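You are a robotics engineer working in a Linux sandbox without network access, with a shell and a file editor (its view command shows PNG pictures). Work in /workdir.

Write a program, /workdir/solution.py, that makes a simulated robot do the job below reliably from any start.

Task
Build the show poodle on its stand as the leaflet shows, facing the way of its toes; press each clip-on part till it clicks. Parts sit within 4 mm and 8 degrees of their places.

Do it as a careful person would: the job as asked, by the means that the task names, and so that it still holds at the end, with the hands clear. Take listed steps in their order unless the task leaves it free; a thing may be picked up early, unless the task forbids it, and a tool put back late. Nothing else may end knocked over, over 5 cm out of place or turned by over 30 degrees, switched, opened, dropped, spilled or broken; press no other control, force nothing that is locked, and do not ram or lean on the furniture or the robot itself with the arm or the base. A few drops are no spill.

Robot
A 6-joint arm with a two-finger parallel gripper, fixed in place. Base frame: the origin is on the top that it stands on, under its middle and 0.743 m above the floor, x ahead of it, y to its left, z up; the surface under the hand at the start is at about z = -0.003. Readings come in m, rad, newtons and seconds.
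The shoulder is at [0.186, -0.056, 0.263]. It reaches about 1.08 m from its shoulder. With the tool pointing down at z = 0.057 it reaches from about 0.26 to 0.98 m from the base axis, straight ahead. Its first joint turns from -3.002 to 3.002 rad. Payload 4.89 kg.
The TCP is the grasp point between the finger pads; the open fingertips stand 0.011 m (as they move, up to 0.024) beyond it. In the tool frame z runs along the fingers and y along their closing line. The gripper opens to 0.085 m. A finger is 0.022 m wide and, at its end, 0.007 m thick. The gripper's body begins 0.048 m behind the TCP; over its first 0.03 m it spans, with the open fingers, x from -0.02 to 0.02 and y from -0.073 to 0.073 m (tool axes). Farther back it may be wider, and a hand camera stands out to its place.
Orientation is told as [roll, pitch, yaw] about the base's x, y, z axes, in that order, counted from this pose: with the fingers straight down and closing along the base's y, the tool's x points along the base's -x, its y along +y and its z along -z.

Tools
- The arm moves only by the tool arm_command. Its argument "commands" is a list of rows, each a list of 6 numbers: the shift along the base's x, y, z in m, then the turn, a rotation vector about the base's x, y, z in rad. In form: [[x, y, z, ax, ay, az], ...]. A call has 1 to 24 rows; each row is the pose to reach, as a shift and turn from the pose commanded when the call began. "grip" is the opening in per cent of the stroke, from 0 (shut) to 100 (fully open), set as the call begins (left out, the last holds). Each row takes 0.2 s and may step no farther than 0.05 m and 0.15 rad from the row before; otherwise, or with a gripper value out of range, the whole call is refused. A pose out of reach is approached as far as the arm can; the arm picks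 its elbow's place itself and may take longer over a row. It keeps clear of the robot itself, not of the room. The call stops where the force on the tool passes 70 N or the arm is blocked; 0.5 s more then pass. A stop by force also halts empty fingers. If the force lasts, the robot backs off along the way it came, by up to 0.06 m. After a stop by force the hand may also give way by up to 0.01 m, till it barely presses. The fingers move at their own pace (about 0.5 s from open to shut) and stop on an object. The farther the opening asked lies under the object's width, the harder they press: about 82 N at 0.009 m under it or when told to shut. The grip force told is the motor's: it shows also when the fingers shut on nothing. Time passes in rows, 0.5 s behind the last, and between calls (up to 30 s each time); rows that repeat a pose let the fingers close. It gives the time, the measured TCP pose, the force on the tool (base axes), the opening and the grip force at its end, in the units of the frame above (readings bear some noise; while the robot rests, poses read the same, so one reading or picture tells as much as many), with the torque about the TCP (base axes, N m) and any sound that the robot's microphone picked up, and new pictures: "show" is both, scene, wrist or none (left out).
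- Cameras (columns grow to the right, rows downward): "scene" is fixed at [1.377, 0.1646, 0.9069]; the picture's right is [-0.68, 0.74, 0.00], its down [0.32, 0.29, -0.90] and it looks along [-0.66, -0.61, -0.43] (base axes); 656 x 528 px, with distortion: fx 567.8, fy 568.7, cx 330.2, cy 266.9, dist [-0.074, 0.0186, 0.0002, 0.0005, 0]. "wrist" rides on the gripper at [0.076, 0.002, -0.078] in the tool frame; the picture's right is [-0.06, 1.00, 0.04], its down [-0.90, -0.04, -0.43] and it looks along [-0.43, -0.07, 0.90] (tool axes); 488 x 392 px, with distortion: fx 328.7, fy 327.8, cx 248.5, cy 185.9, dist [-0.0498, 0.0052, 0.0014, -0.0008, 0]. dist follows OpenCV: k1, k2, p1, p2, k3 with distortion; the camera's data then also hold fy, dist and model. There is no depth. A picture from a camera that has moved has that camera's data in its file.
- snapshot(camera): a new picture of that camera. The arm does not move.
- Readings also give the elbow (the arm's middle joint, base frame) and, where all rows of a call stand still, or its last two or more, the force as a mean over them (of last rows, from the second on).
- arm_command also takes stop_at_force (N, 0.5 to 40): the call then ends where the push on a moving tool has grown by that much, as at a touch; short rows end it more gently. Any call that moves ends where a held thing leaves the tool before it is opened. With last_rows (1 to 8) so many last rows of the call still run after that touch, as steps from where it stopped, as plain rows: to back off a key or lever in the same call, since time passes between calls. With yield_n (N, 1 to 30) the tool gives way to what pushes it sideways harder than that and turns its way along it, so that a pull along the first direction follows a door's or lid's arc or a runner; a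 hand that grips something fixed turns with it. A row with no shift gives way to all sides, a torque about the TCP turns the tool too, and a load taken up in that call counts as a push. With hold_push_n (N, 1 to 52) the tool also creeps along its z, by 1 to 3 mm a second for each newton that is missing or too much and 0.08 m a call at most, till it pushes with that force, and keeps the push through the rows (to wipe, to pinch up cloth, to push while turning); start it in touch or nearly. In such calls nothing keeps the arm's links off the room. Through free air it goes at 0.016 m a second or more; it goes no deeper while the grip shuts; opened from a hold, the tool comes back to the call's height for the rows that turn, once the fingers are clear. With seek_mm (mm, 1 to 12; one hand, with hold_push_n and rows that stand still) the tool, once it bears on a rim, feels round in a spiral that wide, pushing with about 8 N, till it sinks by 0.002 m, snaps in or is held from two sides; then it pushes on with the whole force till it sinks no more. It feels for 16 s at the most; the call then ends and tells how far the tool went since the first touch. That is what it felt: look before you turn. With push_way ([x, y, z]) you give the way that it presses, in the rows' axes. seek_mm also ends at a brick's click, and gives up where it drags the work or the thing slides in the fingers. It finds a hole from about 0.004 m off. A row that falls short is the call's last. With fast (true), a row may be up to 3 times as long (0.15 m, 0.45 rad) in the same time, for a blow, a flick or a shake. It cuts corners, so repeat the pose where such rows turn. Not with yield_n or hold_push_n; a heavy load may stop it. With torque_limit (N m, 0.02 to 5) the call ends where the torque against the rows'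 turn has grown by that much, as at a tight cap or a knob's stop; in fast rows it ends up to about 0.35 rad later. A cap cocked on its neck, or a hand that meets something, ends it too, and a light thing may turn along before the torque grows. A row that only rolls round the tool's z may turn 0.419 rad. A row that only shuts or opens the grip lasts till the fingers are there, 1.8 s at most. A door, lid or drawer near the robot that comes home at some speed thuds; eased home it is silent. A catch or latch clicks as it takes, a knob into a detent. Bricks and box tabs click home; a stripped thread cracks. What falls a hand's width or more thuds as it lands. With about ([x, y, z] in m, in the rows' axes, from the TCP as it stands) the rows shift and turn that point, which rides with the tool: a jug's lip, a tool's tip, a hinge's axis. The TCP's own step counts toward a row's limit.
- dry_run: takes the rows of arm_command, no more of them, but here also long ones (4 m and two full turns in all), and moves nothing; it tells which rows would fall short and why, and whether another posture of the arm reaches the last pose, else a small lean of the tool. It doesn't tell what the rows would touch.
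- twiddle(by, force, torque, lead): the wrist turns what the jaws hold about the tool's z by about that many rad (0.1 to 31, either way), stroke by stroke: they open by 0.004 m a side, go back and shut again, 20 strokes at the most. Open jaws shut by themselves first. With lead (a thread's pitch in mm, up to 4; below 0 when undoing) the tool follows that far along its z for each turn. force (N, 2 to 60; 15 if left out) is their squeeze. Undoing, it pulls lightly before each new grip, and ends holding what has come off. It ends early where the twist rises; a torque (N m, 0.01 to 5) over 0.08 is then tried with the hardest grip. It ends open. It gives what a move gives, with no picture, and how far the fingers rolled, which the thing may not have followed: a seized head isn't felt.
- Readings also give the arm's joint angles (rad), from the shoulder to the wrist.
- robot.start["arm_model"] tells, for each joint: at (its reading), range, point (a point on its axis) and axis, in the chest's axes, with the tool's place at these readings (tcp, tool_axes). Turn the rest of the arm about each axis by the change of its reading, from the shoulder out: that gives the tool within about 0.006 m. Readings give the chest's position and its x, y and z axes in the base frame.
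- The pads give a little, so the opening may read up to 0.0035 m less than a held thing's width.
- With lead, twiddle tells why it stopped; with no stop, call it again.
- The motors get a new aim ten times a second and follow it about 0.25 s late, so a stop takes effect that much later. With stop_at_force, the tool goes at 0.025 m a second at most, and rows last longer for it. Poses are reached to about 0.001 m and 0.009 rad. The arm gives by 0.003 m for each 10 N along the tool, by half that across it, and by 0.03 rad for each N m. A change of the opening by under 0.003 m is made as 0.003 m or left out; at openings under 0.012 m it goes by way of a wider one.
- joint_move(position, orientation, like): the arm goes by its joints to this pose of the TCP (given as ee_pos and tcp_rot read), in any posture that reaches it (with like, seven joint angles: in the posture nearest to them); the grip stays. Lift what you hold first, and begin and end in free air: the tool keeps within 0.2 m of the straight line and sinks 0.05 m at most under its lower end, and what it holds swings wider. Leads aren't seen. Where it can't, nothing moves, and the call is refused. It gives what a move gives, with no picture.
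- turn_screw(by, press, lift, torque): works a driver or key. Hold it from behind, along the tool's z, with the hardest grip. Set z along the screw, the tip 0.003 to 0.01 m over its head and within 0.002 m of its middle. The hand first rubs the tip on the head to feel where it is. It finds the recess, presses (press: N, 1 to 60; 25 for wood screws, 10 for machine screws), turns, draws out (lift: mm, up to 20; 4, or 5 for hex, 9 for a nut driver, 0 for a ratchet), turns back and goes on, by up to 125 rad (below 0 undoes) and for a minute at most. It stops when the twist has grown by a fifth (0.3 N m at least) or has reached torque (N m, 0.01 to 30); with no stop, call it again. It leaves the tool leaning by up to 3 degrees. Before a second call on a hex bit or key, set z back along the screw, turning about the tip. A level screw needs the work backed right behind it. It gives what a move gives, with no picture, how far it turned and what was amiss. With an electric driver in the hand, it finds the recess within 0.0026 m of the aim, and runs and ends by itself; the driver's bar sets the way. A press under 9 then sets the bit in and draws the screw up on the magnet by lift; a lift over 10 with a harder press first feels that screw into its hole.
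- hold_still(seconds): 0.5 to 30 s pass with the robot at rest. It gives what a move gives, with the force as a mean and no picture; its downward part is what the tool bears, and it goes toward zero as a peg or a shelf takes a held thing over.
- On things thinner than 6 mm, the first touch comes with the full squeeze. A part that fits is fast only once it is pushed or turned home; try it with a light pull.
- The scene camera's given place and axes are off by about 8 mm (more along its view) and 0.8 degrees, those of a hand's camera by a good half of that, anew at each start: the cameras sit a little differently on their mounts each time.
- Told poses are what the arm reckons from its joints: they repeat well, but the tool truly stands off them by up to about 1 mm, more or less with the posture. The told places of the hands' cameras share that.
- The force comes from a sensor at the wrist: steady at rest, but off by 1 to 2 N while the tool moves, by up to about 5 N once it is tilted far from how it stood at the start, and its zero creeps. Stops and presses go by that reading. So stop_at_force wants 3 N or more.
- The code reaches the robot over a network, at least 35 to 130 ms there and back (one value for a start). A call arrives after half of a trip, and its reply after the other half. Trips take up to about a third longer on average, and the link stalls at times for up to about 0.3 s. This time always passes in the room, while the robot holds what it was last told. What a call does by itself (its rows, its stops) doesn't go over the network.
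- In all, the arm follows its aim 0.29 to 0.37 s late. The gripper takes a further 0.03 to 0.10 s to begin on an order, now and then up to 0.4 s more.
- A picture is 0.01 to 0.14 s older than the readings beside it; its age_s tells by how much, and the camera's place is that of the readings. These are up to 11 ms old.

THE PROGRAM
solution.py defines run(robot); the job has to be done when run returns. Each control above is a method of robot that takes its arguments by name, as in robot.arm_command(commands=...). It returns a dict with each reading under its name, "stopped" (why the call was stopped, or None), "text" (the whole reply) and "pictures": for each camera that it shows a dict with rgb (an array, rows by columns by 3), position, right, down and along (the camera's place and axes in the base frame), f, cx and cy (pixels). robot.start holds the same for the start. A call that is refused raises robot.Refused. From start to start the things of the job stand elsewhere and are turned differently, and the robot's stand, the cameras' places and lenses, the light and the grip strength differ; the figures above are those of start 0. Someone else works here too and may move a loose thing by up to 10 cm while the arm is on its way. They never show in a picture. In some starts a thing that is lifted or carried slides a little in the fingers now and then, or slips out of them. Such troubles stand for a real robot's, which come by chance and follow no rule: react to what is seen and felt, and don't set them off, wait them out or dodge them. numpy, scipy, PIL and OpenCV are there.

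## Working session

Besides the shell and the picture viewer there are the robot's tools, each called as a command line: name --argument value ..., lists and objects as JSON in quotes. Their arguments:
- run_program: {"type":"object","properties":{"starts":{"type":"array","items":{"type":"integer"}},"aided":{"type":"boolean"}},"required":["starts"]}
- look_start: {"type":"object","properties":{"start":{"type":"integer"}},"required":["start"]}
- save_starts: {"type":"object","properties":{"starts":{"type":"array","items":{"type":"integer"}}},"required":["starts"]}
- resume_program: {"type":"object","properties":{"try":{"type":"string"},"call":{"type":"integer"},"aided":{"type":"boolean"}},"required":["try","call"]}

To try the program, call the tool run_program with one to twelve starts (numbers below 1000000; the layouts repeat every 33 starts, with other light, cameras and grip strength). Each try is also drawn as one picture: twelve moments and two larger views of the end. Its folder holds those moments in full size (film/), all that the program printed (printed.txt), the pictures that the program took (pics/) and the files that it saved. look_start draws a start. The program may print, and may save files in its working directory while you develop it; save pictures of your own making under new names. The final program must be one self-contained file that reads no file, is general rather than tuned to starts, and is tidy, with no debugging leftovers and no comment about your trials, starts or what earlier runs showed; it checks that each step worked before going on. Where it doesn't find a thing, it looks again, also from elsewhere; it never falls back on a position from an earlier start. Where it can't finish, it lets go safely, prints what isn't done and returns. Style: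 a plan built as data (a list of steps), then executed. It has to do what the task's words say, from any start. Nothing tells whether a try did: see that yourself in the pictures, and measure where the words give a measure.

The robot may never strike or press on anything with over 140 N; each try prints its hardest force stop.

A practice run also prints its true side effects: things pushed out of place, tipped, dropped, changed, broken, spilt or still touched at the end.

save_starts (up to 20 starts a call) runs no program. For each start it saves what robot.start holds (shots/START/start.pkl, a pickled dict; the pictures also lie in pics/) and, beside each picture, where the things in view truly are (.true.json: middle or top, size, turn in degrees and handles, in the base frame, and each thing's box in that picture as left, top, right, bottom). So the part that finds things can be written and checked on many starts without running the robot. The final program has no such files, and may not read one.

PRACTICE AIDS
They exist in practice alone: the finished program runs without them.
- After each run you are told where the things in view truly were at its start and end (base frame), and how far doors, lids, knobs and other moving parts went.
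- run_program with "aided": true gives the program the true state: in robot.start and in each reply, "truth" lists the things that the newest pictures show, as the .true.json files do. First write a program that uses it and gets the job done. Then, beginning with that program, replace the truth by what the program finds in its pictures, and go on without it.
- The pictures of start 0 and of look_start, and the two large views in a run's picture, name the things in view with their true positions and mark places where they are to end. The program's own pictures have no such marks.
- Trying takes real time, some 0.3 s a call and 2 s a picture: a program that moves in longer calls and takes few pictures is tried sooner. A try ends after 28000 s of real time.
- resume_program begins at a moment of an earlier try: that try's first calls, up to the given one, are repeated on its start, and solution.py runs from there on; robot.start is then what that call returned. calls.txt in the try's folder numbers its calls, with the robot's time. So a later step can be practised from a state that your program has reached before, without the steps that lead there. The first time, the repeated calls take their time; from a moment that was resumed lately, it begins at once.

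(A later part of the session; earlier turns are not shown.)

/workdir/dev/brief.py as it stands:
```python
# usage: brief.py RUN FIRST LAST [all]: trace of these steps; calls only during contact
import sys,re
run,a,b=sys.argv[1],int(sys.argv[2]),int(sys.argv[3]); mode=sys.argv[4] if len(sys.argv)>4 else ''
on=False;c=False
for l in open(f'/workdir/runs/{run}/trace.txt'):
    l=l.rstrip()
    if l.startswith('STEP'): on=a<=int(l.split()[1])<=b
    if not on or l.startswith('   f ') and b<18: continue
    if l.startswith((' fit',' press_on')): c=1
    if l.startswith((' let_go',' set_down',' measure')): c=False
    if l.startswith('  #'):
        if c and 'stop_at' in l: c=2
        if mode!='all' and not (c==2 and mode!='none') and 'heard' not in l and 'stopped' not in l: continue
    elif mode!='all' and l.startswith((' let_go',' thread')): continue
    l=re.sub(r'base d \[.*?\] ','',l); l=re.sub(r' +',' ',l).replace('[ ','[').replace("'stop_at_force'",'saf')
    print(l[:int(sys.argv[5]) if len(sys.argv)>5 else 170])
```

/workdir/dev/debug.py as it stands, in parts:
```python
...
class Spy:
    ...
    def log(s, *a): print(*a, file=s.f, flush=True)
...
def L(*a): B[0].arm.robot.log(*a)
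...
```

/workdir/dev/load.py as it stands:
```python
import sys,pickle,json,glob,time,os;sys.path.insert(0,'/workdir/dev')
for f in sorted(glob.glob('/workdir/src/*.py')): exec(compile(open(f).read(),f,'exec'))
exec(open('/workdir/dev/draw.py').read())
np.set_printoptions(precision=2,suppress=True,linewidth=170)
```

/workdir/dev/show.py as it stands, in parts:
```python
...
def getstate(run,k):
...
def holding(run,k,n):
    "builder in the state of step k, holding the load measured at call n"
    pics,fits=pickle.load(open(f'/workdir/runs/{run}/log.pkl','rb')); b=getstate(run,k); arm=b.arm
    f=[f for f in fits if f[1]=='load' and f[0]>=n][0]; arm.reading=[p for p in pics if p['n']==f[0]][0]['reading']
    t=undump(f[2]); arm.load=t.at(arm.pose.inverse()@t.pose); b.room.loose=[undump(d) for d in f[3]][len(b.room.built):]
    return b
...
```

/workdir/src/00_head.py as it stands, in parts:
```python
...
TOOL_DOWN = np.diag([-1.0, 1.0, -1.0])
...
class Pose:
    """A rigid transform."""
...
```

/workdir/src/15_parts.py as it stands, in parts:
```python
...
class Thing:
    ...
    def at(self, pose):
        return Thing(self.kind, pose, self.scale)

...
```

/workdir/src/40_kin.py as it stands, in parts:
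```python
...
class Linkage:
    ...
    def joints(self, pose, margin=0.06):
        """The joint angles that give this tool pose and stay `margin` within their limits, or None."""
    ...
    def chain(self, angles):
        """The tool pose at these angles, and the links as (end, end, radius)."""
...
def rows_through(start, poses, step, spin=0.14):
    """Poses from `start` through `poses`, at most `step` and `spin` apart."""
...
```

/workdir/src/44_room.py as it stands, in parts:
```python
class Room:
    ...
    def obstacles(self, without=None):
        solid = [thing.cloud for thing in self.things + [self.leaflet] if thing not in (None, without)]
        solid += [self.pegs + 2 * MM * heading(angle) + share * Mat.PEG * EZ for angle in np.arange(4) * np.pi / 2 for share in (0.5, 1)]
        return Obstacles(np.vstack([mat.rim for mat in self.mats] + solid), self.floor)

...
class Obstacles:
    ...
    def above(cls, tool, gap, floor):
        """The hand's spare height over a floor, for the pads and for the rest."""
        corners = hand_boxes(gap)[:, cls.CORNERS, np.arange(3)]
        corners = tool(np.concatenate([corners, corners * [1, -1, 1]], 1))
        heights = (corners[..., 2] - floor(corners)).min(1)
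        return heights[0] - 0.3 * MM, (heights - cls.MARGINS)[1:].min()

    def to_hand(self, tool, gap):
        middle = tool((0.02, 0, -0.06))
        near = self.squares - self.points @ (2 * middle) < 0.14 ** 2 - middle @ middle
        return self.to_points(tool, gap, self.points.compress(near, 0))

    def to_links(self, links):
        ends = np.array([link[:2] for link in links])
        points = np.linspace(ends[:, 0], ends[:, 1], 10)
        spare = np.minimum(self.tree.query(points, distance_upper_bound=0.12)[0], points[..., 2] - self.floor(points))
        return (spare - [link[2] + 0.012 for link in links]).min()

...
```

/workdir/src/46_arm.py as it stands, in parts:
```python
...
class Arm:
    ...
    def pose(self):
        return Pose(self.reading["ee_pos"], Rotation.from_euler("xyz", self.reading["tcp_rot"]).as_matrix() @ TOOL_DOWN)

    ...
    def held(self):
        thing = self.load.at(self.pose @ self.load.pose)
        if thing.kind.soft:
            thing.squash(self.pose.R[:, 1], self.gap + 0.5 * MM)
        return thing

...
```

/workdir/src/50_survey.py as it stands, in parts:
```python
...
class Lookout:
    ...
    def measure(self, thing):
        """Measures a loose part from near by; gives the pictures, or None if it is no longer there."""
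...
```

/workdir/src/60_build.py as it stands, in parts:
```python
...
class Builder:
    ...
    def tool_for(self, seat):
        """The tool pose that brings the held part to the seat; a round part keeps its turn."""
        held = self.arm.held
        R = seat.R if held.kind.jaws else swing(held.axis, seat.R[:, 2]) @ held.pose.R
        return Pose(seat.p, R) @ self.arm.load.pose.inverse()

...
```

run_program --starts '[2,3,4,7,9,25,32,5,6,8]' --aided true

```text
start 2: the program ran to its end; ended at 1502 s after 1053 calls; force stops 0; side effects: none; picture: runs/021_start2/film.png
truly, at the start (base frame, m): poodle stand middle [0.591, -0.36, 0.034], turned -40.0 degrees; ankle cuff middle [0.671, -0.555, 0.015], turned -168.0 degrees; ankle cuff middle [0.691, -0.601, 0.015], turned -48.0 degrees; ankle cuff middle [0.64, -0.598, 0.015], turned 175.0 degrees; ankle cuff middle [0.723, -0.472, 0.015], turned 95.0 degrees; poodle body middle [0.834, -0.649, 0.057], turned -4.0 degrees; poodle neck middle [0.421, -0.149, 0.022], turned 54.0 degrees; mane ring middle [0.515, 0.016, 0.011], turned 0.0 degrees; model collar middle [0.616, -0.026, 0.006], turned -66.0 degrees; foreleg middle [0.56, -0.581, 0.01], turned 86.0 degrees; foreleg middle [0.495, -0.652, 0.002], turned 48.0 degrees; hind leg middle [0.542, -0.731, 0.011], turned -171.0 degrees; hind leg middle [0.559, -0.636, 0.014], turned 28.0 degrees; poodle head middle [0.504, -0.12, 0.027], turned -157.0 degrees; poodle ear middle [0.266, -0.141, 0.004], turned 155.0 degrees; poodle ear middle [0.455, -0.049, 0.02], turned -17.0 degrees
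truly, at the end (base frame, m): poodle stand middle [0.591, -0.36, 0.034], turned -40.0 degrees; ankle cuff middle [0.559, -0.308, 0.04], turned 147.0 degrees; ankle cuff middle [0.622, -0.412, 0.04], turned -6.0 degrees; ankle cuff middle [0.535, -0.337, 0.04], turned -158.0 degrees; ankle cuff middle [0.647, -0.383, 0.04], turned 70.0 degrees; poodle body middle [0.591, -0.361, 0.18], turned -40.0 degrees; poodle neck middle [0.637, -0.399, 0.202], turned 16.0 degrees; mane ring middle [0.636, -0.4, 0.191], turned -107.0 degrees; model collar middle [0.637, -0.398, 0.209], turned -108.0 degrees; foreleg middle [0.622, -0.412, 0.094], turned -174.0 degrees; foreleg middle [0.647, -0.383, 0.094], turned 17.0 degrees; hind leg middle [0.534, -0.337, 0.094], turned 96.0 degrees; hind leg middle [0.559, -0.309, 0.094], turned 43.0 degrees; poodle head middle [0.649, -0.41, 0.251], turned -41.0 degrees; poodle ear middle [0.612, -0.428, 0.247], turned 37.0 degrees; poodle ear middle [0.661, -0.371, 0.248], turned 76.0 degrees
The poodle is built, and every clip-on part has clicked.

start 3: the program ran to its end; ended at 1596 s after 1006 calls; force stops 2, the hardest at 271 N; side effects: poodle topknot on the floor; poodle board b is still touched; picture: runs/021_start3/film.png
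truly, at the start (base frame, m): poodle stand middle [0.473, -0.457, 0.037], turned 102.0 degrees; ankle cuff middle [0.626, -0.78, 0.018], turned -14.0 degrees; ankle cuff middle [0.62, -0.831, 0.018], turned 124.0 degrees; ankle cuff middle [0.562, -0.813, 0.018], turned -30.0 degrees; ankle cuff middle [0.551, -0.628, 0.018], turned 92.0 degrees; poodle body middle [0.711, -0.622, 0.059], turned 158.0 degrees; poodle neck middle [0.426, -0.187, 0.025], turned -138.0 degrees; mane ring middle [0.381, -0.087, 0.015], turned 7.0 degrees; model collar middle [0.446, -0.268, 0.009], turned 176.0 degrees; foreleg middle [0.451, -0.85, 0.01], turned -15.0 degrees; foreleg middle [0.49, -0.742, 0.014], turned -71.0 degrees; hind leg middle [0.421, -0.787, 0.009], turned -81.0 degrees; hind leg middle [0.419, -0.589, 0.009], turned 103.0 degrees; poodle head middle [0.516, -0.163, 0.03], turned 160.0 degrees; poodle ear middle [0.301, -0.112, 0.007], turned 113.0 degrees; poodle ear middle [0.399, -0.153, 0.016], turned 67.0 degrees
truly, at the end (base frame, m): poodle stand middle [0.448, -0.528, 0.037], turned 116.0 degrees; ankle cuff middle [0.407, -0.484, 0.043], turned 119.0 degrees; ankle cuff middle [0.44, -0.469, 0.043], turned 36.0 degrees; ankle cuff middle [0.489, -0.571, 0.043], turned -104.0 degrees; ankle cuff middle [0.456, -0.587, 0.043], turned 29.0 degrees; poodle body middle [0.447, -0.526, 0.18], turned 116.0 degrees; mane ring middle [0.423, -0.471, 0.191], turned 30.0 degrees; model collar middle [0.423, -0.472, 0.208], turned 165.0 degrees; foreleg middle [0.44, -0.469, 0.096], turned 178.0 degrees; foreleg middle [0.407, -0.485, 0.096], turned -39.0 degrees; hind leg middle [0.489, -0.571, 0.096], turned 94.0 degrees; hind leg middle [0.456, -0.587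, 0.096], turned 14.0 degrees; poodle head middle [0.415, -0.459, 0.25], turned 116.0 degrees; poodle ear middle [0.467, -0.285, 0.015], turned 40.0 degrees; poodle ear middle [0.389, -0.49, 0.246], turned 27.0 degrees; poodle tail middle [0.433, 0.029, 0.002], turned -99.0 degrees
Not done: no ear was found; still to be fitted: ear, topknot, tail, pompom

start 4: the program ran to its end; ended at 1368 s after 923 calls; force stops 0; side effects: none; picture: runs/021_start4/film.png
truly, at the start (base frame, m): poodle stand middle [0.498, -0.367, 0.036], turned 94.0 degrees; ankle cuff middle [0.705, -0.742, 0.012], turned 118.0 degrees; ankle cuff middle [0.607, -0.548, 0.017], turned 5.0 degrees; ankle cuff middle [0.581, -0.596, 0.017], turned -86.0 degrees; ankle cuff middle [0.473, -0.11, 0.017], turned -63.0 degrees; poodle body middle [0.737, -0.635, 0.058], turned 10.0 degrees; poodle neck middle [0.398, -0.109, 0.024], turned -110.0 degrees; mane ring middle [0.408, -0.027, 0.014], turned 152.0 degrees; model collar middle [0.537, -0.011, 0.009], turned -40.0 degrees; foreleg middle [0.559, -0.667, 0.013], turned 121.0 degrees; foreleg middle [0.372, -0.657, 0.005], turned 116.0 degrees; hind leg middle [0.362, -0.748, 0.009], turned -52.0 degrees; hind leg middle [0.534, -0.73, 0.017], turned 8.0 degrees; poodle head middle [0.561, -0.101, 0.029], turned -31.0 degrees; poodle ear middle [0.339, -0.06, 0.007], turned -98.0 degrees; poodle ear middle [0.471, -0.21, 0.015], turned 17.0 degrees
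truly, at the end (base frame, m): poodle stand middle [0.498, -0.367, 0.036], turned 94.0 degrees; ankle cuff middle [0.512, -0.31, 0.042], turned -10.0 degrees; ankle cuff middle [0.52, -0.421, 0.042], turned -26.0 degrees; ankle cuff middle [0.476, -0.313, 0.042], turned -50.0 degrees; ankle cuff middle [0.483, -0.423, 0.042], turned 164.0 degrees; poodle body middle [0.498, -0.365, 0.177], turned 94.0 degrees; poodle neck middle [0.494, -0.308, 0.197], turned -119.0 degrees; mane ring middle [0.494, -0.308, 0.187], turned -153.0 degrees; model collar middle [0.493, -0.308, 0.204], turned -85.0 degrees; foreleg middle [0.476, -0.313, 0.093], turned -29.0 degrees; foreleg middle [0.513, -0.31, 0.093], turned 112.0 degrees; hind leg middle [0.484, -0.423, 0.093], turned -111.0 degrees; hind leg middle [0.52, -0.421, 0.093], turned -31.0 degrees; poodle head middle [0.501, -0.128, 0.017], turned 0.0 degrees; poodle ear middle [0.304, -0.066, 0.006], turned -170.0 degrees; poodle ear middle [0.457, -0.218, 0.015], turned 118.0 degrees
Not done: no head was found; still to be fitted: head, ear, ear, topknot, tail, pompom

start 7: the program ran to its end; ended at 1519 s after 2101 calls; force stops 0; side effects: poodle ear0 is still touched; picture: runs/021_start7/film.png
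truly, at the start (base frame, m): poodle stand middle [0.5, -0.442, 0.036], turned -154.0 degrees; ankle cuff middle [0.512, -0.843, 0.017], turned 150.0 degrees; ankle cuff middle [0.358, -0.206, 0.017], turned -57.0 degrees; ankle cuff middle [0.526, -0.654, 0.017], turned 38.0 degrees; poodle body middle [0.634, -0.7, 0.062], turned -68.0 degrees; poodle neck middle [0.637, -0.13, 0.016], turned 179.0 degrees; mane ring middle [0.557, -0.128, 0.014], turned -60.0 degrees; model collar middle [0.602, -0.238, 0.008], turned -132.0 degrees; foreleg middle [0.456, -0.7, 0.013], turned -57.0 degrees; foreleg middle [0.43, -0.736, 0.013], turned -56.0 degrees; hind leg middle [0.354, -0.787, 0.009], turned 171.0 degrees; hind leg middle [0.303, -0.874, 0.009], turned 133.0 degrees; poodle head middle [0.502, -0.29, 0.029], turned -147.0 degrees; poodle ear middle [0.23, -0.193, 0.006], turned -125.0 degrees; poodle ear middle [0.378, -0.285, 0.022], turned 170.0 degrees; topknot middle [0.442, -0.108, 0.017], turned 147.0 degrees
truly, at the end (base frame, m): poodle stand middle [0.5, -0.441, 0.036], turned -154.0 degrees; ankle cuff middle [0.559, -0.433, 0.042], turned -110.0 degrees; ankle cuff middle [0.543, -0.399, 0.042], turned -114.0 degrees; poodle body middle [0.498, -0.441, 0.18], turned -154.0 degrees; mane ring middle [0.447, -0.466, 0.191], turned -88.0 degrees; model collar middle [0.448, -0.467, 0.208], turned -138.0 degrees; hind leg middle [0.559, -0.433, 0.095], turned -146.0 degrees; hind leg middle [0.543, -0.4, 0.095], turned 74.0 degrees; poodle head middle [0.432, -0.475, 0.249], turned -153.0 degrees; poodle ear middle [0.23, -0.194, 0.042], turned -83.0 degrees; poodle ear middle [0.463, -0.501, 0.245], turned -89.0 degrees; topknot middle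 [0.442, -0.108, 0.017], turned 147.0 degrees; poodle tail middle [0.438, -0.181, 0.009], turned 117.0 degrees; tail pompon middle [0.609, -0.853, 0.015], turned 46.0 degrees; head parts board middle [0.483, -0.212, 0.003], turned 102.0 degrees; gift goods board middle [0.289, -0.248, -0.205], turned 97.0 degrees
 and self.allows(path):
                        ~~~~~~~~~~~^^^^^^
  File "solution.py", line 1169, in allows
    return "would fall short" not in self.robot.dry_run(commands=as_commands(self.pose, chosen))
                                     ~~~~~~~~~~~~~~~~~~^^^^^^^^^^^^^^^^^^^^^^^^^^^^^^^^^^^^^^^^^
  File "solution.py", line 2041, in call
    if s.n > 2100: raise KeyboardInterrupt('too many calls')
                   ^^^^^^^^^^^^^^^^^^^^^^^^^^^^^^^^^^^^^^^^^
KeyboardInterrupt: too many calls

start 9: the program ran to its end; ended at 1452 s after 995 calls; force stops 0; side effects: none; picture: runs/021_start9/film.png
truly, at the start (base frame, m): poodle stand middle [0.557, -0.297, 0.037], turned 106.0 degrees; ankle cuff middle [0.648, -0.622, 0.019], turned 166.0 degrees; ankle cuff middle [0.504, 0.004, 0.019], turned -169.0 degrees; ankle cuff middle [0.703, -0.447, 0.019], turned 8.0 degrees; ankle cuff middle [0.595, -0.458, 0.019], turned 120.0 degrees; poodle body middle [0.758, -0.628, 0.059], turned 130.0 degrees; poodle neck middle [0.54, -0.117, 0.026], turned -77.0 degrees; mane ring middle [0.404, 0.064, 0.016], turned 131.0 degrees; model collar middle [0.694, -0.063, 0.002], turned -108.0 degrees; foreleg middle [0.494, -0.663, 0.006], turned -32.0 degrees; foreleg middle [0.534, -0.494, 0.016], turned -34.0 degrees; hind leg middle [0.584, -0.638, 0.018], turned 20.0 degrees; hind leg middle [0.51, -0.551, 0.015], turned 164.0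 degrees; poodle head middle [0.596, -0.019, 0.03], turned -24.0 degrees; poodle ear middle [0.642, -0.089, 0.024], turned 49.0 degrees; poodle ear middle [0.48, -0.064, 0.016], turned -55.0 degrees
truly, at the end (base frame, m): poodle stand middle [0.557, -0.297, 0.037], turned 106.0 degrees; ankle cuff middle [0.558, -0.238, 0.043], turned -171.0 degrees; ankle cuff middle [0.555, -0.355, 0.043], turned 105.0 degrees; ankle cuff middle [0.523, -0.249, 0.043], turned -79.0 degrees; ankle cuff middle [0.59, -0.345, 0.043], turned 33.0 degrees; poodle body middle [0.557, -0.296, 0.178], turned 106.0 degrees; poodle neck middle [0.541, -0.241, 0.199], turned -132.0 degrees; mane ring middle [0.54, -0.24, 0.188], turned 91.0 degrees; model collar middle [0.541, -0.241, 0.205], turned -114.0 degrees; foreleg middle [0.524, -0.249, 0.095], turned 7.0 degrees; foreleg middle [0.559, -0.238, 0.095], turned -4.0 degrees; hind leg middle [0.59, -0.345, 0.095], turned 40.0 degrees; hind leg middle [0.555, -0.355, 0.095], turned 149.0 degrees; poodle head middle [0.536, -0.225, 0.246], turned 107.0 degrees; poodle ear middle [0.506, -0.251, 0.242], turned 36.0 degrees; poodle ear middle [0.575, -0.231, 0.242], turned 178.0 degrees
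The poodle is built, and every clip-on part has clicked.

start 25: the program ran to its end; ended at 1661 s after 1251 calls; force stops 0; side effects: none; picture: runs/021_start25/film.png
truly, at the start (base frame, m): poodle stand middle [0.506, -0.432, 0.038], turned 101.0 degrees; ankle cuff middle [0.71, -0.717, 0.019], turned 122.0 degrees; ankle cuff middle [0.528, -0.779, 0.019], turned -178.0 degrees; ankle cuff middle [0.531, -0.045, 0.019], turned 51.0 degrees; ankle cuff middle [0.67, -0.6, 0.019], turned -164.0 degrees; poodle body middle [0.641, -0.821, 0.061], turned -83.0 degrees; poodle neck middle [0.616, -0.059, 0.018], turned 176.0 degrees; mane ring middle [0.368, -0.068, 0.016], turned -164.0 degrees; model collar middle [0.423, -0.182, 0.01], turned -94.0 degrees; foreleg middle [0.463, -0.728, 0.017], turned 63.0 degrees; foreleg middle [0.482, -0.592, 0.016], turned -58.0 degrees; hind leg middle [0.409, -0.714, 0.01], turned 158.0 degrees; hind leg middle [0.416, -0.851, 0.01], turned 178.0 degrees; poodle head middle [0.549, -0.185, 0.031], turned -48.0 degrees; poodle ear middle [0.273, -0.211, 0.008], turned -70.0 degrees; poodle ear middle [0.514, -0.237, 0.024], turned 66.0 degrees
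truly, at the end (base frame, m): poodle stand middle [0.504, -0.428, 0.038], turned 101.0 degrees; ankle cuff middle [0.511, -0.368, 0.044], turned 9.0 degrees; ankle cuff middle [0.474, -0.375, 0.044], turned -152.0 degrees; ankle cuff middle [0.496, -0.488, 0.044], turned -21.0 degrees; ankle cuff middle [0.533, -0.481, 0.044], turned -123.0 degrees; poodle body middle [0.504, -0.427, 0.185], turned 101.0 degrees; mane ring middle [0.491, -0.369, 0.196], turned 164.0 degrees; model collar middle [0.491, -0.368, 0.213], turned -70.0 degrees; foreleg middle [0.511, -0.368, 0.098], turned -61.0 degrees; foreleg middle [0.474, -0.375, 0.098], turned 10.0 degrees; hind leg middle [0.497, -0.489, 0.098], turned -171.0 degrees; hind leg middle [0.534, -0.481, 0.098], turned 109.0 degrees; poodle head middle [0.489, -0.352, 0.256], turned 102.0 degrees; poodle ear middle [0.529, -0.361, 0.252], turned -3.0 degrees; poodle ear middle [0.455, -0.376, 0.252], turned 67.0 degrees; topknot middle [0.492, -0.368, 0.286], turned 34.0 degrees
The poodle is built, and every clip-on part has clicked.

start 32: the program ran to its end; ended at 1417 s after 747 calls; force stops 0; side effects: none; picture: runs/021_start32/film.png
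truly, at the start (base frame, m): poodle stand middle [0.44, -0.539, 0.041], turned 93.0 degrees; ankle cuff middle [0.356, -0.191, 0.022], turned -174.0 degrees; ankle cuff middle [0.525, -0.748, 0.022], turned -1.0 degrees; ankle cuff middle [0.414, -0.769, 0.022], turned -162.0 degrees; ankle cuff middle [0.397, -0.719, 0.022], turned 86.0 degrees; poodle body middle [0.513, -0.911, 0.064], turned -15.0 degrees; poodle neck middle [0.392, -0.149, 0.029], turned -55.0 degrees; mane ring middle [0.563, -0.178, 0.019], turned -66.0 degrees; model collar middle [0.629, -0.296, 0.004], turned -130.0 degrees; foreleg middle [0.309, -0.817, 0.017], turned -85.0 degrees; foreleg middle [0.148, -0.859, 0.009], turned -80.0 degrees; hind leg middle [0.172, -0.796, 0.013], turned 14.0 degrees; hind leg middle [0.34, -0.754, 0.021], turned -150.0 degrees; poodle head middle [0.444, -0.287, 0.034], turned 118.0 degrees; poodle ear middle [0.373, -0.418, 0.01], turned -88.0 degrees; poodle ear middle [0.504, -0.319, 0.019], turned 105.0 degrees
truly, at the end (base frame, m): poodle stand middle [0.44, -0.539, 0.041], turned 93.0 degrees; ankle cuff middle [0.424, -0.598, 0.047], turned 172.0 degrees; ankle cuff middle [0.455, -0.48, 0.047], turned -40.0 degrees; ankle cuff middle [0.417, -0.482, 0.047], turned -139.0 degrees; ankle cuff middle [0.461, -0.596, 0.047], turned 97.0 degrees; poodle body middle [0.513, -0.911, 0.064], turned -15.0 degrees; poodle neck middle [0.395, -0.149, 0.029], turned -55.0 degrees; mane ring middle [0.566, -0.176, 0.019], turned -66.0 degrees; model collar middle [0.63, -0.296, 0.004], turned -130.0 degrees; foreleg middle [0.308, -0.815, 0.017], turned -88.0 degrees; foreleg middle [0.132, -0.781, 0.009], turned -151.0 degrees; hind leg middle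 [0.424, -0.598, 0.101], turned 125.0 degrees; hind leg middle [0.462, -0.596, 0.101], turned 73.0 degrees; poodle head middle [0.447, -0.287, 0.034], turned 119.0 degrees; poodle ear middle [0.373, -0.418, 0.01], turned -88.0 degrees; poodle ear middle [0.508, -0.318, 0.019], turned 106.0 degrees
Not done: foreleg: it lay too close to something; still to be fitted: foreleg, foreleg, body, neck, mane ring, collar, head, ear, ear, topknot, tail, pompom

start 5: the program ran to its end; ended at 1594 s after 1161 calls; force stops 0; side effects: none; picture: runs/021_start5/film.png
truly, at the start (base frame, m): poodle stand middle [0.413, -0.343, 0.034], turned 8.0 degrees; ankle cuff middle [0.49, -0.756, 0.015], turned -112.0 degrees; ankle cuff middle [0.648, -0.746, 0.015], turned 122.0 degrees; ankle cuff middle [0.503, -0.617, 0.015], turned -162.0 degrees; ankle cuff middle [0.466, -0.586, 0.015], turned 78.0 degrees; poodle body middle [0.636, -0.635, 0.057], turned 32.0 degrees; poodle neck middle [0.426, -0.017, 0.022], turned -47.0 degrees; mane ring middle [0.565, -0.131, 0.008], turned 14.0 degrees; model collar middle [0.545, -0.011, -0.002], turned 27.0 degrees; foreleg middle [0.434, -0.458, 0.003], turned 63.0 degrees; foreleg middle [0.349, -0.747, 0.003], turned -117.0 degrees; hind leg middle [0.356, -0.677, 0.012], turned -179.0 degrees; hind leg middle [0.356, -0.905, 0.007], turned -76.0 degrees; poodle head middle [0.381, -0.164, 0.027], turned -130.0 degrees; poodle ear middle [0.288, -0.235, 0.02], turned 124.0 degrees; poodle ear middle [0.314, -0.153, 0.02], turned -115.0 degrees
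truly, at the end (base frame, m): poodle stand middle [0.413, -0.343, 0.034], turned 8.0 degrees; ankle cuff middle [0.466, -0.317, 0.04], turned -30.0 degrees; ankle cuff middle [0.471, -0.354, 0.04], turned -129.0 degrees; ankle cuff middle [0.359, -0.369, 0.04], turned 175.0 degrees; ankle cuff middle [0.354, -0.333, 0.04], turned 84.0 degrees; poodle body middle [0.414, -0.343, 0.178], turned 7.0 degrees; poodle neck middle [0.471, -0.335, 0.199], turned -97.0 degrees; mane ring middle [0.471, -0.335, 0.189], turned -7.0 degrees; model collar middle [0.471, -0.335, 0.206], turned -9.0 degrees; foreleg middle [0.466, -0.317, 0.093], turned 93.0 degrees; foreleg middle [0.471, -0.354, 0.093], turned 115.0 degrees; hind leg middle [0.359, -0.369, 0.093], turned 174.0 degrees; hind leg middle [0.354, -0.332, 0.093], turned -127.0 degrees; poodle head middle [0.488, -0.333, 0.247], turned 8.0 degrees; poodle ear middle [0.477, -0.372, 0.244], turned 11.0 degrees; poodle ear middle [0.467, -0.299, 0.244], turned 147.0 degrees
The poodle is built, and every clip-on part has clicked.

start 6: the program ran to its end; ended at 2492 s after 1530 calls; force stops 0; side effects: none; picture: runs/021_start6/film.png
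truly, at the start (base frame, m): poodle stand middle [0.521, -0.393, 0.031], turned -78.0 degrees; ankle cuff middle [0.623, -0.743, 0.013], turned -34.0 degrees; ankle cuff middle [0.584, -0.66, 0.013], turned -152.0 degrees; ankle cuff middle [0.421, -0.081, 0.013], turned 12.0 degrees; ankle cuff middle [0.672, -0.779, 0.006], turned 14.0 degrees; poodle body middle [0.664, -0.624, 0.055], turned 83.0 degrees; poodle neck middle [0.583, -0.093, 0.02], turned 34.0 degrees; mane ring middle [0.562, -0.003, 0.01], turned -145.0 degrees; model collar middle [0.614, -0.031, 0.005], turned 36.0 degrees; foreleg middle [0.475, -0.603, 0.009], turned 15.0 degrees; foreleg middle [0.449, -0.698, 0.002], turned 140.0 degrees; hind leg middle [0.526, -0.679, 0.013], turned -61.0 degrees; hind leg middle [0.515, -0.579, 0.017], turned 15.0 degrees; poodle head middle [0.501, -0.119, 0.024], turned -4.0 degrees; poodle ear middle [0.318, -0.126, 0.003], turned 18.0 degrees; poodle ear middle [0.434, -0.187, 0.011], turned -11.0 degrees
truly, at the end (base frame, m): poodle stand middle [0.522, -0.393, 0.031], turned -78.0 degrees; ankle cuff middle [0.55, -0.441, 0.036], turned 118.0 degrees; ankle cuff middle [0.493, -0.346, 0.036], turned -171.0 degrees; ankle cuff middle [0.527, -0.338, 0.036], turned -23.0 degrees; ankle cuff middle [0.516, -0.449, 0.036], turned -102.0 degrees; poodle body middle [0.522, -0.394, 0.165], turned -77.0 degrees; mane ring middle [0.533, -0.448, 0.175], turned -144.0 degrees; model collar middle [0.534, -0.448, 0.191], turned 26.0 degrees; foreleg middle [0.55, -0.441, 0.086], turned 91.0 degrees; foreleg middle [0.516, -0.449, 0.086], turned -100.0 degrees; hind leg middle [0.493, -0.345, 0.086], turned -83.0 degrees; hind leg middle [0.527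, -0.338, 0.086], turned 23.0 degrees; poodle head middle [0.537, -0.462, 0.23], turned -77.0 degrees; poodle ear middle [0.567, -0.439, 0.227], turned 176.0 degrees; poodle ear middle [0.5, -0.455, 0.227], turned 133.0 degrees; topknot middle [0.534, -0.447, 0.257], turned -167.0 degrees
The poodle is built, and every clip-on part has clicked.

start 8: the program ran to its end; ended at 1740 s after 1146 calls; force stops 0; side effects: none; picture: runs/021_start8/film.png
truly, at the start (base frame, m): poodle stand middle [0.362, -0.494, 0.028], turned 155.0 degrees; ankle cuff middle [0.275, -0.876, 0.011], turned -147.0 degrees; ankle cuff middle [0.303, -0.825, 0.011], turned 8.0 degrees; ankle cuff middle [0.327, -0.755, 0.011], turned -127.0 degrees; ankle cuff middle [0.369, -0.724, 0.011], turned 41.0 degrees; poodle body middle [0.432, -0.873, 0.049], turned 20.0 degrees; poodle neck middle [0.572, -0.376, 0.01], turned 163.0 degrees; mane ring middle [0.543, -0.22, 0.009], turned -69.0 degrees; model collar middle [0.502, -0.369, 0.003], turned -93.0 degrees; foreleg middle [0.24, -0.749, 0.008], turned -162.0 degrees; foreleg middle [0.21, -0.846, 0.008], turned -104.0 degrees; hind leg middle [0.198, -0.661, 0.004], turned -103.0 degrees; hind leg middle [0.153, -0.809, 0.008], turned -169.0 degrees; poodle head middle [0.445, -0.313, 0.022], turned 71.0 degrees; poodle ear middle [0.267, -0.281, 0.002], turned 150.0 degrees; poodle ear middle [0.323, -0.324, 0.009], turned -25.0 degrees
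truly, at the end (base frame, m): poodle stand middle [0.362, -0.494, 0.028], turned 155.0 degrees; ankle cuff middle [0.323, -0.456, 0.034], turned -132.0 degrees; ankle cuff middle [0.415, -0.5, 0.034], turned -126.0 degrees; ankle cuff middle [0.401, -0.531, 0.034], turned 10.0 degrees; poodle body middle [0.361, -0.494, 0.158], turned 155.0 degrees; poodle neck middle [0.313, -0.472, 0.177], turned 109.0 degrees; mane ring middle [0.313, -0.471, 0.168], turned -117.0 degrees; model collar middle [0.314, -0.472, 0.183], turned -117.0 degrees; foreleg middle [0.323, -0.457, 0.082], turned 98.0 degrees; hind leg middle [0.401, -0.531, 0.082], turned 58.0 degrees; hind leg middle [0.415, -0.5, 0.082], turned 69.0 degrees; poodle head middle [0.299, -0.465, 0.221], turned 154.0 degrees; poodle ear middle [0.298, -0.502, 0.218], turned 53.0 degrees; poodle ear middle [0.327, -0.441, 0.218], turned -43.0 degrees; topknot middle [0.313, -0.472, 0.248], turned 58.0 degrees; poodle tail middle [0.419, -0.521, 0.179], turned 139.0 degrees
The poodle is built, and every clip-on part has clicked.
```

```bash
cd /workdir && python3 dev/brief.py 021_start3 13 14 none 190 | grep -v "^ model\|^ home" | head -60; grep -c TROUBLE runs/021*/trace.txt
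```

```text
STEP 13 ear call 794 t 1212 cpu 119
 measure ear [400.5 -157. 15.1] moved [2. -4.3 -1.8] tilt 100 err [-0.5 0. 0.1] truetilt 100 like 1.00 views 2
 grasp w24.6 o40.6 m-6.8 tilt0 slant100 2
 gap 21.6/40 True
 load d [1.1 0.1 -0.2] rot [0. 0.1 0.2] slant 100.1 agree 0.99 err [-0.4 0.1 0.7] truetilt 99
 fit
 set_down
 load d [0.1 -0. -0. ] rot [0. 0.2 -0. ] slant 100.2 agree 0.98 err [0.4 0.4 0. ] truetilt 88
 #816 t1245 7 [-0.1 0.2 -6. ] {saf: 3} -> [437.9 -166.7 30.7] F [-0.4, -0.2, 0.1] gap 21.6/40 {'stopped': 'row 7:force'}
 measure ear [436.4 -169.2 15.5] moved [-0.4 0.5 -0.4] tilt 85 err [-0.6 -0.2 0.5] truetilt 85 like 1.00 views 2
 grasp w24.6 o40.6 m-1.2 tilt25 slant60 1
 gap 21.6/40 True
 load d [0.1 0.2 -0.5] rot [0. 1.5 0.1] slant 58.3 agree 0.94 err [-0.1 -0.5 1.1] truetilt 85
 fit
 set_down
 #837 t1275 21 [8.9 10.3 0. ] -> [413.8 -163.8 108.3] F [-0.1, 0.4, -0.9] gap 13.1/0 {'stopped': 'stopped in row 6: the held thing left the tool; the commanded pose is now the measured one'}
 TROUBLE the ear slipped out of the fingers
 SEARCH ear [411.6 -160.3 91.3] 1
 measure ear [408.6 -171.2 15.5] moved [0.3 -0.1 0.2] tilt 100 err [-0.4 -0.2 0.5] truetilt 100 like 1.00 views 2
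 grasp w24.6 o40.6 m-6.7 tilt0 slant100 2
 gap 21.6/40 True
 load d [0. -0. -0.2] rot [-0. 0.2 -0.3] slant 100.1 agree 0.99 err [-0.4 0.3 0.4] truetilt 100
 fit
 set_down
 load d [0.2 0.2 -0.2] rot [0. -0.2 -0.1] slant 100.0 agree 0.99 err [0.1 0.5 1. ] truetilt 87
 #869 t1323 7 [-0.3 -0.1 -5.6] {saf: 3} -> [436.8 -165.6 30.2] F [0.3, 0.2, 0.1] gap 21.6/40 {'stopped': 'row 7:force'}
 measure ear [436.9 -169.3 15.6] moved [-0.1 -0. -0.2] tilt 85 err [-0.1 -0.3 0.6] truetilt 85 like 1.00 views 2
 grasp w24.6 o40.6 m-1.2 tilt20 slant65 1
 gap 21.6/40 True
 load d [0.1 -0. -0.7] rot [-0. 1.4 -0.1] slant 63.8 agree 0.88 err [-0.1 -0.4 1. ] truetilt 85
 fit
 set_down
 load d [0.7 -0. -0.2] rot [-0. 0.2 -0. ] slant 63.6 agree 0.96 err [0.2 0.6 1.4] truetilt 2
 #891 t1358 7 [-0.3 -0.1 -5.3] {saf: 3} -> [446.5 -168.5 30.8] F [-0.4, -0.7, -2.1] gap 21.6/40 {'stopped': 'row 6:force'}
 measure ear [435.4 -179. 23.5] moved [-0.1 0.5 -1.1] tilt 0 err [-0.6 0. 0.5] truetilt 0 like 1.00 views 2
 grasp w24.7 o40.7 m7.9 tilt0 slant0 0
 gap 22.1/40 True
 load d [0.5 -0.3 0.2] rot [0. -0.6 0. ] slant 0.9 agree 1.00 err [0.4 0.5 -0.1] truetilt 0
 fit
 load d [-0.8 0.2 -0.2] rot [0. -0.6 0. ] slant 1.4 agree 0.98 err [-0.5 -0.1 0.1] truetilt 1
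 load d [0.2 -0.1 0. ] rot [-0.1 -0. -0. ] slant 1.5 agree 0.98 err [0.1 -0.1 0.3] truetilt 1
 #924 t1408 2 [-0.3 0. -2.7] -> [418. -407.1 257.8] F [-3.0, -1.2, 13.6] gap 23.9/42 {'heard': 'snap'}
 seated ear d [-0.4 0.1 0.7] rot [-0.2 -0.1 0.9] err [-0.9 0.1 0.5] truetilt 1
STEP 14 ear call 935 t 1423 cpu 140
 measure ear [301.2 -112.1 7.6] moved [-0. -0.3 -1.1] tilt 85 err [0.2 -0.1 0.6] truetilt 85 like 1.00 views 2
 grasp w24.7 o34.7 m-7.2 tilt12 slant73 2
 gap 22.3/40 True
 load d [-0.1 -0.1 0.2] rot [0. 0.2 -0. ] slant 73.5 agree 0.99 err [-0. 0.5 -0.5] truetilt 85
 fit
 set_down
 load d [0.1 0.2 -0.3] rot [0. 0. -0.] slant 73.5 agree 0.98 err [0.1 -0.4 0.7] truetilt 88
 #955 t1458 7 [-0.1 -0.3 -5.2] {saf: 3} -> [437.7 -173.4 35.9] F [0.4, 0.5, -1.0] gap 22.3/40 {'stopped': 'row 7:force'}
 measure ear [439.7 -170.8 15.4] moved [3.4 -1. -0.8] tilt 99 err [-0.3 0.2 0.4] truetilt 100 like 1.00 views 2
 grasp w24.8 o40.8 m-6.6 tilt33 slant68 1
 gap 20.0/25 True
 load d [0.2 0.3 -0.5] rot [0. 1.2 -0. ] slant 67.2 agree 0.98 err [0.5 0.2 0.8] truetilt 99
 fit
 set_down
 load d [1.2 -0.1 -0.4] rot [0.1 0.7 0.3] slant 66.6 agree 0.97 err [-0.2 1. 2. ] truetilt 1
 #981 t1497 7 [-0.5 0.2 -5.3] {saf: 3} -> [447.1 -167. 38.3] F [0.0, -2.4, -1.3] gap 19.6/24 {'stopped': 'row 5:force'}
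runs/021_start2/trace.txt:0
runs/021_start25/trace.txt:5
runs/021_start3/trace.txt:4
runs/021_start32/trace.txt:16
runs/021_start4/trace.txt:3
runs/021_start5/trace.txt:0
runs/021_start6/trace.txt:12
runs/021_start7/trace.txt:5
runs/021_start8/trace.txt:6
runs/021_start9/trace.txt:1
```

```bash
cd /workdir && sed -n '/#981 /,$p' runs/021_start3/trace.txt | cut -c1-330
```

```text
  #981 t1497 7 [-0.5  0.2 -5.3] {'stop_at_force': 3} -> [ 447.1 -167.    38.3] F [0.0, -2.4, -1.3] gap 19.6/24 {'stopped': 'row 5:force'}
 let_go
  #982 t1499 3 [0. 0. 0.] {'grip': 40.6} -> [ 447.1 -167.    38.3] F [0.1, -2.3, -1.7] gap 34.7/0 
  #983 t1501 6 [ 0.2 44.1 19. ]  -> [ 447.  -122.6   57.6] F [0.4, -1.9, -1.7] gap 34.7/0 
  #985 t1502 17 [  8.3 -44.6  37.9] {'grip': 100.0} -> [ 483.8 -180.7   56.1] F [54.4, -34.0, -16.6] gap 83.9/0 {'stopped': 'stopped in row 3: the force on the tool passed its limit at 271 N (the readings are from after the stop); the commanded pose is now the measured one', 'stops so far': '1, the hardest at 271 N'}
 TROUBLE the arm was stopped on its way (stopped in row 3: the force on the tool passed its limit at 271 N (the readings are from after the stop); the commanded pose is now the measured one)
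  #987 t1505 17 [-28.5  13.5  39.4] {'grip': 100.0} -> [ 512.1 -243.    45.5] F [3.2, -14.0, -9.5] gap 83.3/0 {'stopped': 'stopped in row 4: the force on the tool passed its limit at 92 N (the readings are from after the stop); the commanded pose is now the measured one', 'stops so far': '2, the hardest at 271 N'}
 TROUBLE the arm was stopped on its way (stopped in row 4: the force on the tool passed its limit at 92 N (the readings are from after the stop); the commanded pose is now the measured one)
  #988 pic look
  #989 pic look
 measure ear [ 446.9 -189.3   25.1] moved [0. 0. 0.] tilt 0 err [14.9 42.7 10.1] truetilt 85 GONE
 SEARCH ear [ 446.9 -189.3   25.1] 1
  #990 pic look
 SEARCH ear [ 479.4 -175.7   -4.6] 15
  #991 pic look
  #992 pic look
  #993 pic look
  #994 pic look
  #995 pic look
  #996 pic look
  #997 pic look
  #998 pic look
  #999 pic look
  #1000 pic look
  #1001 pic look
  #1002 pic look
  #1003 pic look
  #1004 pic look
  #1005 pic look
  #1006 t1596 2 [ 0.  0. 20.]  -> [ 510.5 -247.1   45.9] F [4.6, -8.0, -6.1] gap 84.4/0 {'out of reach, approached as far as the arm can': 'row 1 (row 1: joint 5 at its end (1 is at the shoulder); short by 0.02 m and 0.0 rad)', 'stops so far': '2, the hardest at 271 N'}
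END call 1006 t 1596 cpu 236
```

View /workdir/runs/021_start3/film.png

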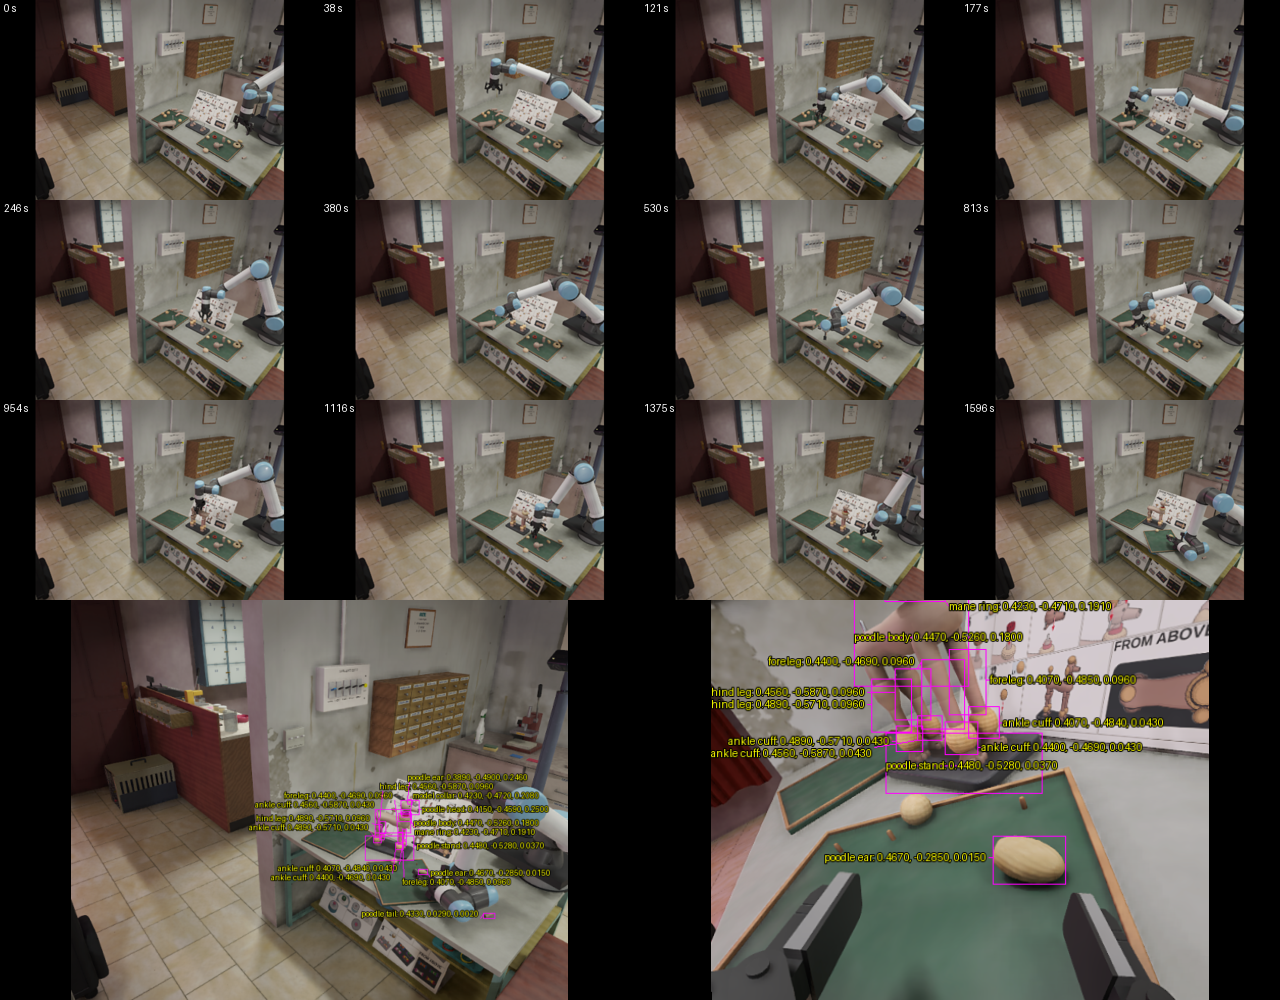

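```bash
cd /workdir && sed -n '/#974 /,/#981 /p' runs/021_start3/trace.txt | cut -c1-200; ls runs/021_start3; sed -n '983,987p' runs/021_start3/calls.txt; cat > /tmp/t1.py <<'EOF'
__name__='x'; exec(open('/workdir/dev/show.py').read())
run='021_start3'
pics,fits=pickle.load(open(f'/workdir/runs/{run}/log.pkl','rb'))
b=getstate(run,14); arm=b.arm
for p in pics:
    if 965<p['n']<990:
        arm.reading=p['reading']; print(p['n'],arm.reading['joint angles'],arm.linkage.joints(arm.pose,-1),arm.pose.p*1e3,arm.pose.R[:,2])
print(arm.linkage.limits, arm.linkage.base)
EOF
python3 /tmp/t1.py
```

```text
  #974 t1484 3 [ 0. -0. 20.]  -> [ 450.4 -184.8   71.4] F [-1.0, 1.0, -2.8] gap 20.0/26 
  #975 pic check_load
 load d [ 0.2  0.3 -0.5] base d [ 0.4  0.3 -0.1] rot [ 0.   1.2 -0. ] slant 67.2 agree 0.98 err [0.5 0.2 0.8] truetilt 99
 fit
 set_down
  #977 t1492 21 [-3.5 17.8 -0. ]  -> [ 446.8 -166.8   71.7] F [0.4, -2.2, -1.6] gap 20.0/24 
  #978 t1493 2 [ 0.   0.  -8.8]  -> [ 446.1 -167.6   63.1] F [0.2, -1.8, -1.1] gap 20.0/24 
  #979 pic set_down
 load d [ 1.2 -0.1 -0.4] base d [ 1.2 -0.2 -0.2] rot [0.1 0.7 0.3] slant 66.6 agree 0.97 err [-0.2  1.   2. ] truetilt 1
 home [ 446.7 -167.    36.7]
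  #980 t1496 7 [  0.6   0.6 -22.4] {'stop_at_force': 5} -> [ 447.2 -167.2   40.5] F [0.0, -2.0, -1.7] gap 20.0/24 
  #981 t1497 7 [-0.5  0.2 -5.3] {'stop_at_force': 3} -> [ 447.1 -167.    38.3] F [0.0, -2.4, -1.3] gap 19.6/24 {'stopped': 'row 5:force'}
calls.txt
film
film.png
log.pkl
pics
printed.txt
solution.py
state0.pkl
state1.pkl
state10.pkl
state11.pkl
state12.pkl
state13.pkl
state14.pkl
state2.pkl
state3.pkl
state4.pkl
state5.pkl
state6.pkl
state7.pkl
state8.pkl
state9.pkl
stateend.pkl
trace.txt
983 1500.6 s arm_command
984 1501.0 s dry_run
985 1502.4 s arm_command
986 1503.9 s dry_run
987 1505.2 s arm_command
967 [-0.775, 0.565, 0.0, 1.92, 1.913, 1.546, -2.73] [-0.77  0.57  1.92  1.91  1.55 -2.73] [ 458.4 -193.7   53.8] [-0.37  0.4  -0.84]
975 [-0.775, 0.511, 0.0, 1.948, 1.888, 1.541, -2.723] [-0.78  0.51  1.95  1.89  1.54 -2.72] [ 450.4 -184.8   71.4] [-0.37  0.4  -0.84]
979 [-0.208, 0.983, 0.0, 2.354, 3.779, 2.697, -2.053] [-0.21  0.98  2.35  3.78  2.7  -2.05] [ 446.1 -167.6   63.1] [-0.01 -0.92 -0.39]
988 [-0.286, 1.052, 0.0, 2.0, 3.004, 3.004, -1.016] [-0.29  1.06  2.    3.03  3.   -1.03] [ 512.1 -243.    45.5] [-0.28 -0.95 -0.14]
989 [-0.286, 1.052, 0.0, 2.0, 3.004, 3.004, -1.016] [-0.29  1.06  2.    3.03  3.   -1.03] [ 512.1 -243.    45.5] [-0.28 -0.95 -0.14]
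[[-2.97  2.97]
 [-1.66  1.95]
 [ 0.19  2.86]
 [-1.15  4.76]
 [ 0.24  2.9 ]
 [-3.05  3.05]] [0.06 0.   0.26]
```

```bash
cd /workdir && cat > /tmp/t1.py <<'EOF'
__name__='x'; exec(open('/workdir/dev/show.py').read())
run='021_start3'
b=holding(run,14,979); arm=b.arm
tool=b.tool_for(Pose((0.4469,-.1893,0.004)))
def setpose(P):
    arm.reading=dict(arm.reading); arm.reading['ee_pos']=P.p; arm.reading['tcp_rot']=Rotation.from_matrix(P.R@TOOL_DOWN.T).as_euler('xyz')
setpose(Pose((.4471,-.167,.0383),tool.R)); thing=arm.load.at(arm.held.pose); arm.load=None; b.room.loose.append(thing)
setpose(Pose((.447,-.1226,.0576),tool.R)); arm.reading['finger_gap']=.0347
ob=b.room.obstacles()
def follow(path,*a,**k):
    for P in [arm.pose]+rows_through(arm.pose,path,.048):
        j=arm.linkage.joints(P,-1); L=arm.linkage.chain(j)[1]
        print(P.p*1e3,j,np.array([*ob.above(P,.085,ob.floor),ob.to_hand(P,.085),ob.to_links(L)])*1e3, L[3][0]*1e3, L[4][0]*1e3)
    raise SystemExit
arm.follow=follow
b.lookout.measure(thing)
EOF
python3 /tmp/t1.py
```

```text
[ 447.  -122.6   57.6] [-0.09  0.91  2.37  3.48  2.72 -1.78] [39.03 38.96 18.53 45.75] [336.71 -45.07 134.73] [326.13 110.51 129.97]
[ 447.   -122.6    60.49] [-0.09  0.9   2.38  3.47  2.72 -1.78] [41.92 41.85 20.55 48.54] [336.71 -45.07 137.62] [326.13 110.51 132.86]
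[ 447.   -122.6    95.49] [-0.09  0.78  2.41  3.39  2.72 -1.78] [76.92 76.85 48.34 95.51] [336.71 -45.07 172.62] [326.13 110.51 167.86]
[ 449.38 -131.76   87.34] [-0.13  0.75  2.41  3.33  2.64 -1.81] [67.   67.02 48.36 96.84] [339.4  -57.71 183.15] [335.53  98.19 178.71]
[ 450.95 -139.86   80.12] [-0.18  0.71  2.4   3.27  2.56 -1.83] [58.09 64.09 44.99 98.71] [341.11 -70.6  193.92] [343.96  85.33 189.82]
[ 451.84 -146.86   73.91] [-0.22  0.67  2.4   3.22  2.48 -1.86] [50.51 57.29 37.61 92.88] [341.82 -83.66 204.93] [351.4   72.02 201.16]
[ 452.21 -152.79   68.82] [-0.26  0.63  2.39  3.16  2.4  -1.89] [44.37 51.9  31.26 95.98] [341.51 -96.8  216.17] [357.8   58.33 212.72]
[ 452.21 -157.65   64.95] [-0.31  0.6   2.39  3.11  2.32 -1.92] [39.78 48.03 31.24 99.74] [ 340.17 -109.94  227.6 ] [363.14  44.35 224.49]
[ 451.99 -161.5    62.37] [-0.35  0.56  2.38  3.05  2.24 -1.95] [ 36.82  45.76  29.22 104.19] [ 337.79 -122.98  239.23] [367.42  30.17 236.44]
[ 451.67 -164.4    61.16] [-0.39  0.52  2.38  3.    2.16 -1.97] [ 35.6   45.19  27.97 109.35] [ 334.39 -135.86  251.03] [370.61  15.88 248.57]
[ 451.39 -166.43   61.4 ] [-0.44  0.48  2.37  2.94  2.08 -2.  ] [ 36.17  46.37  28.31 115.26] [ 329.97 -148.47  262.98] [372.73   1.56 260.85]
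[ 451.24 -167.71   63.13] [-0.48  0.45  2.37  2.89  2.   -2.03] [ 38.6   49.35  28.34 121.91] [ 324.55 -160.73  275.06] [373.76 -12.69 273.26]
[ 451.33 -168.35   66.4 ] [-0.52  0.41  2.37  2.83  1.92 -2.06] [ 42.92  54.18  28.86 129.33] [ 318.16 -172.57  287.26] [373.74 -26.8  285.79]
[ 451.73 -168.47   71.26] [-0.57  0.37  2.36  2.78  1.84 -2.08] [ 49.17  60.88  30.36 137.52] [ 310.83 -183.89  299.55] [372.68 -40.66 298.42]
[ 452.5  -168.23   77.71] [-0.61  0.33  2.36  2.72  1.76 -2.11] [ 57.35  69.46  31.89 146.48] [ 302.59 -194.61  311.93] [370.6  -54.2  311.13]
[ 453.66 -167.76   85.79] [-0.66  0.3   2.35  2.67  1.68 -2.14] [ 67.46  79.9   33.84 156.2 ] [ 293.51 -204.66  324.35] [367.55 -67.34 323.89]
[ 455.25 -167.22   95.49] [-0.7   0.26  2.35  2.61  1.6  -2.17] [ 79.48  92.2   39.53 166.69] [ 283.62 -213.97  336.82] [363.56 -79.99 336.69]
```

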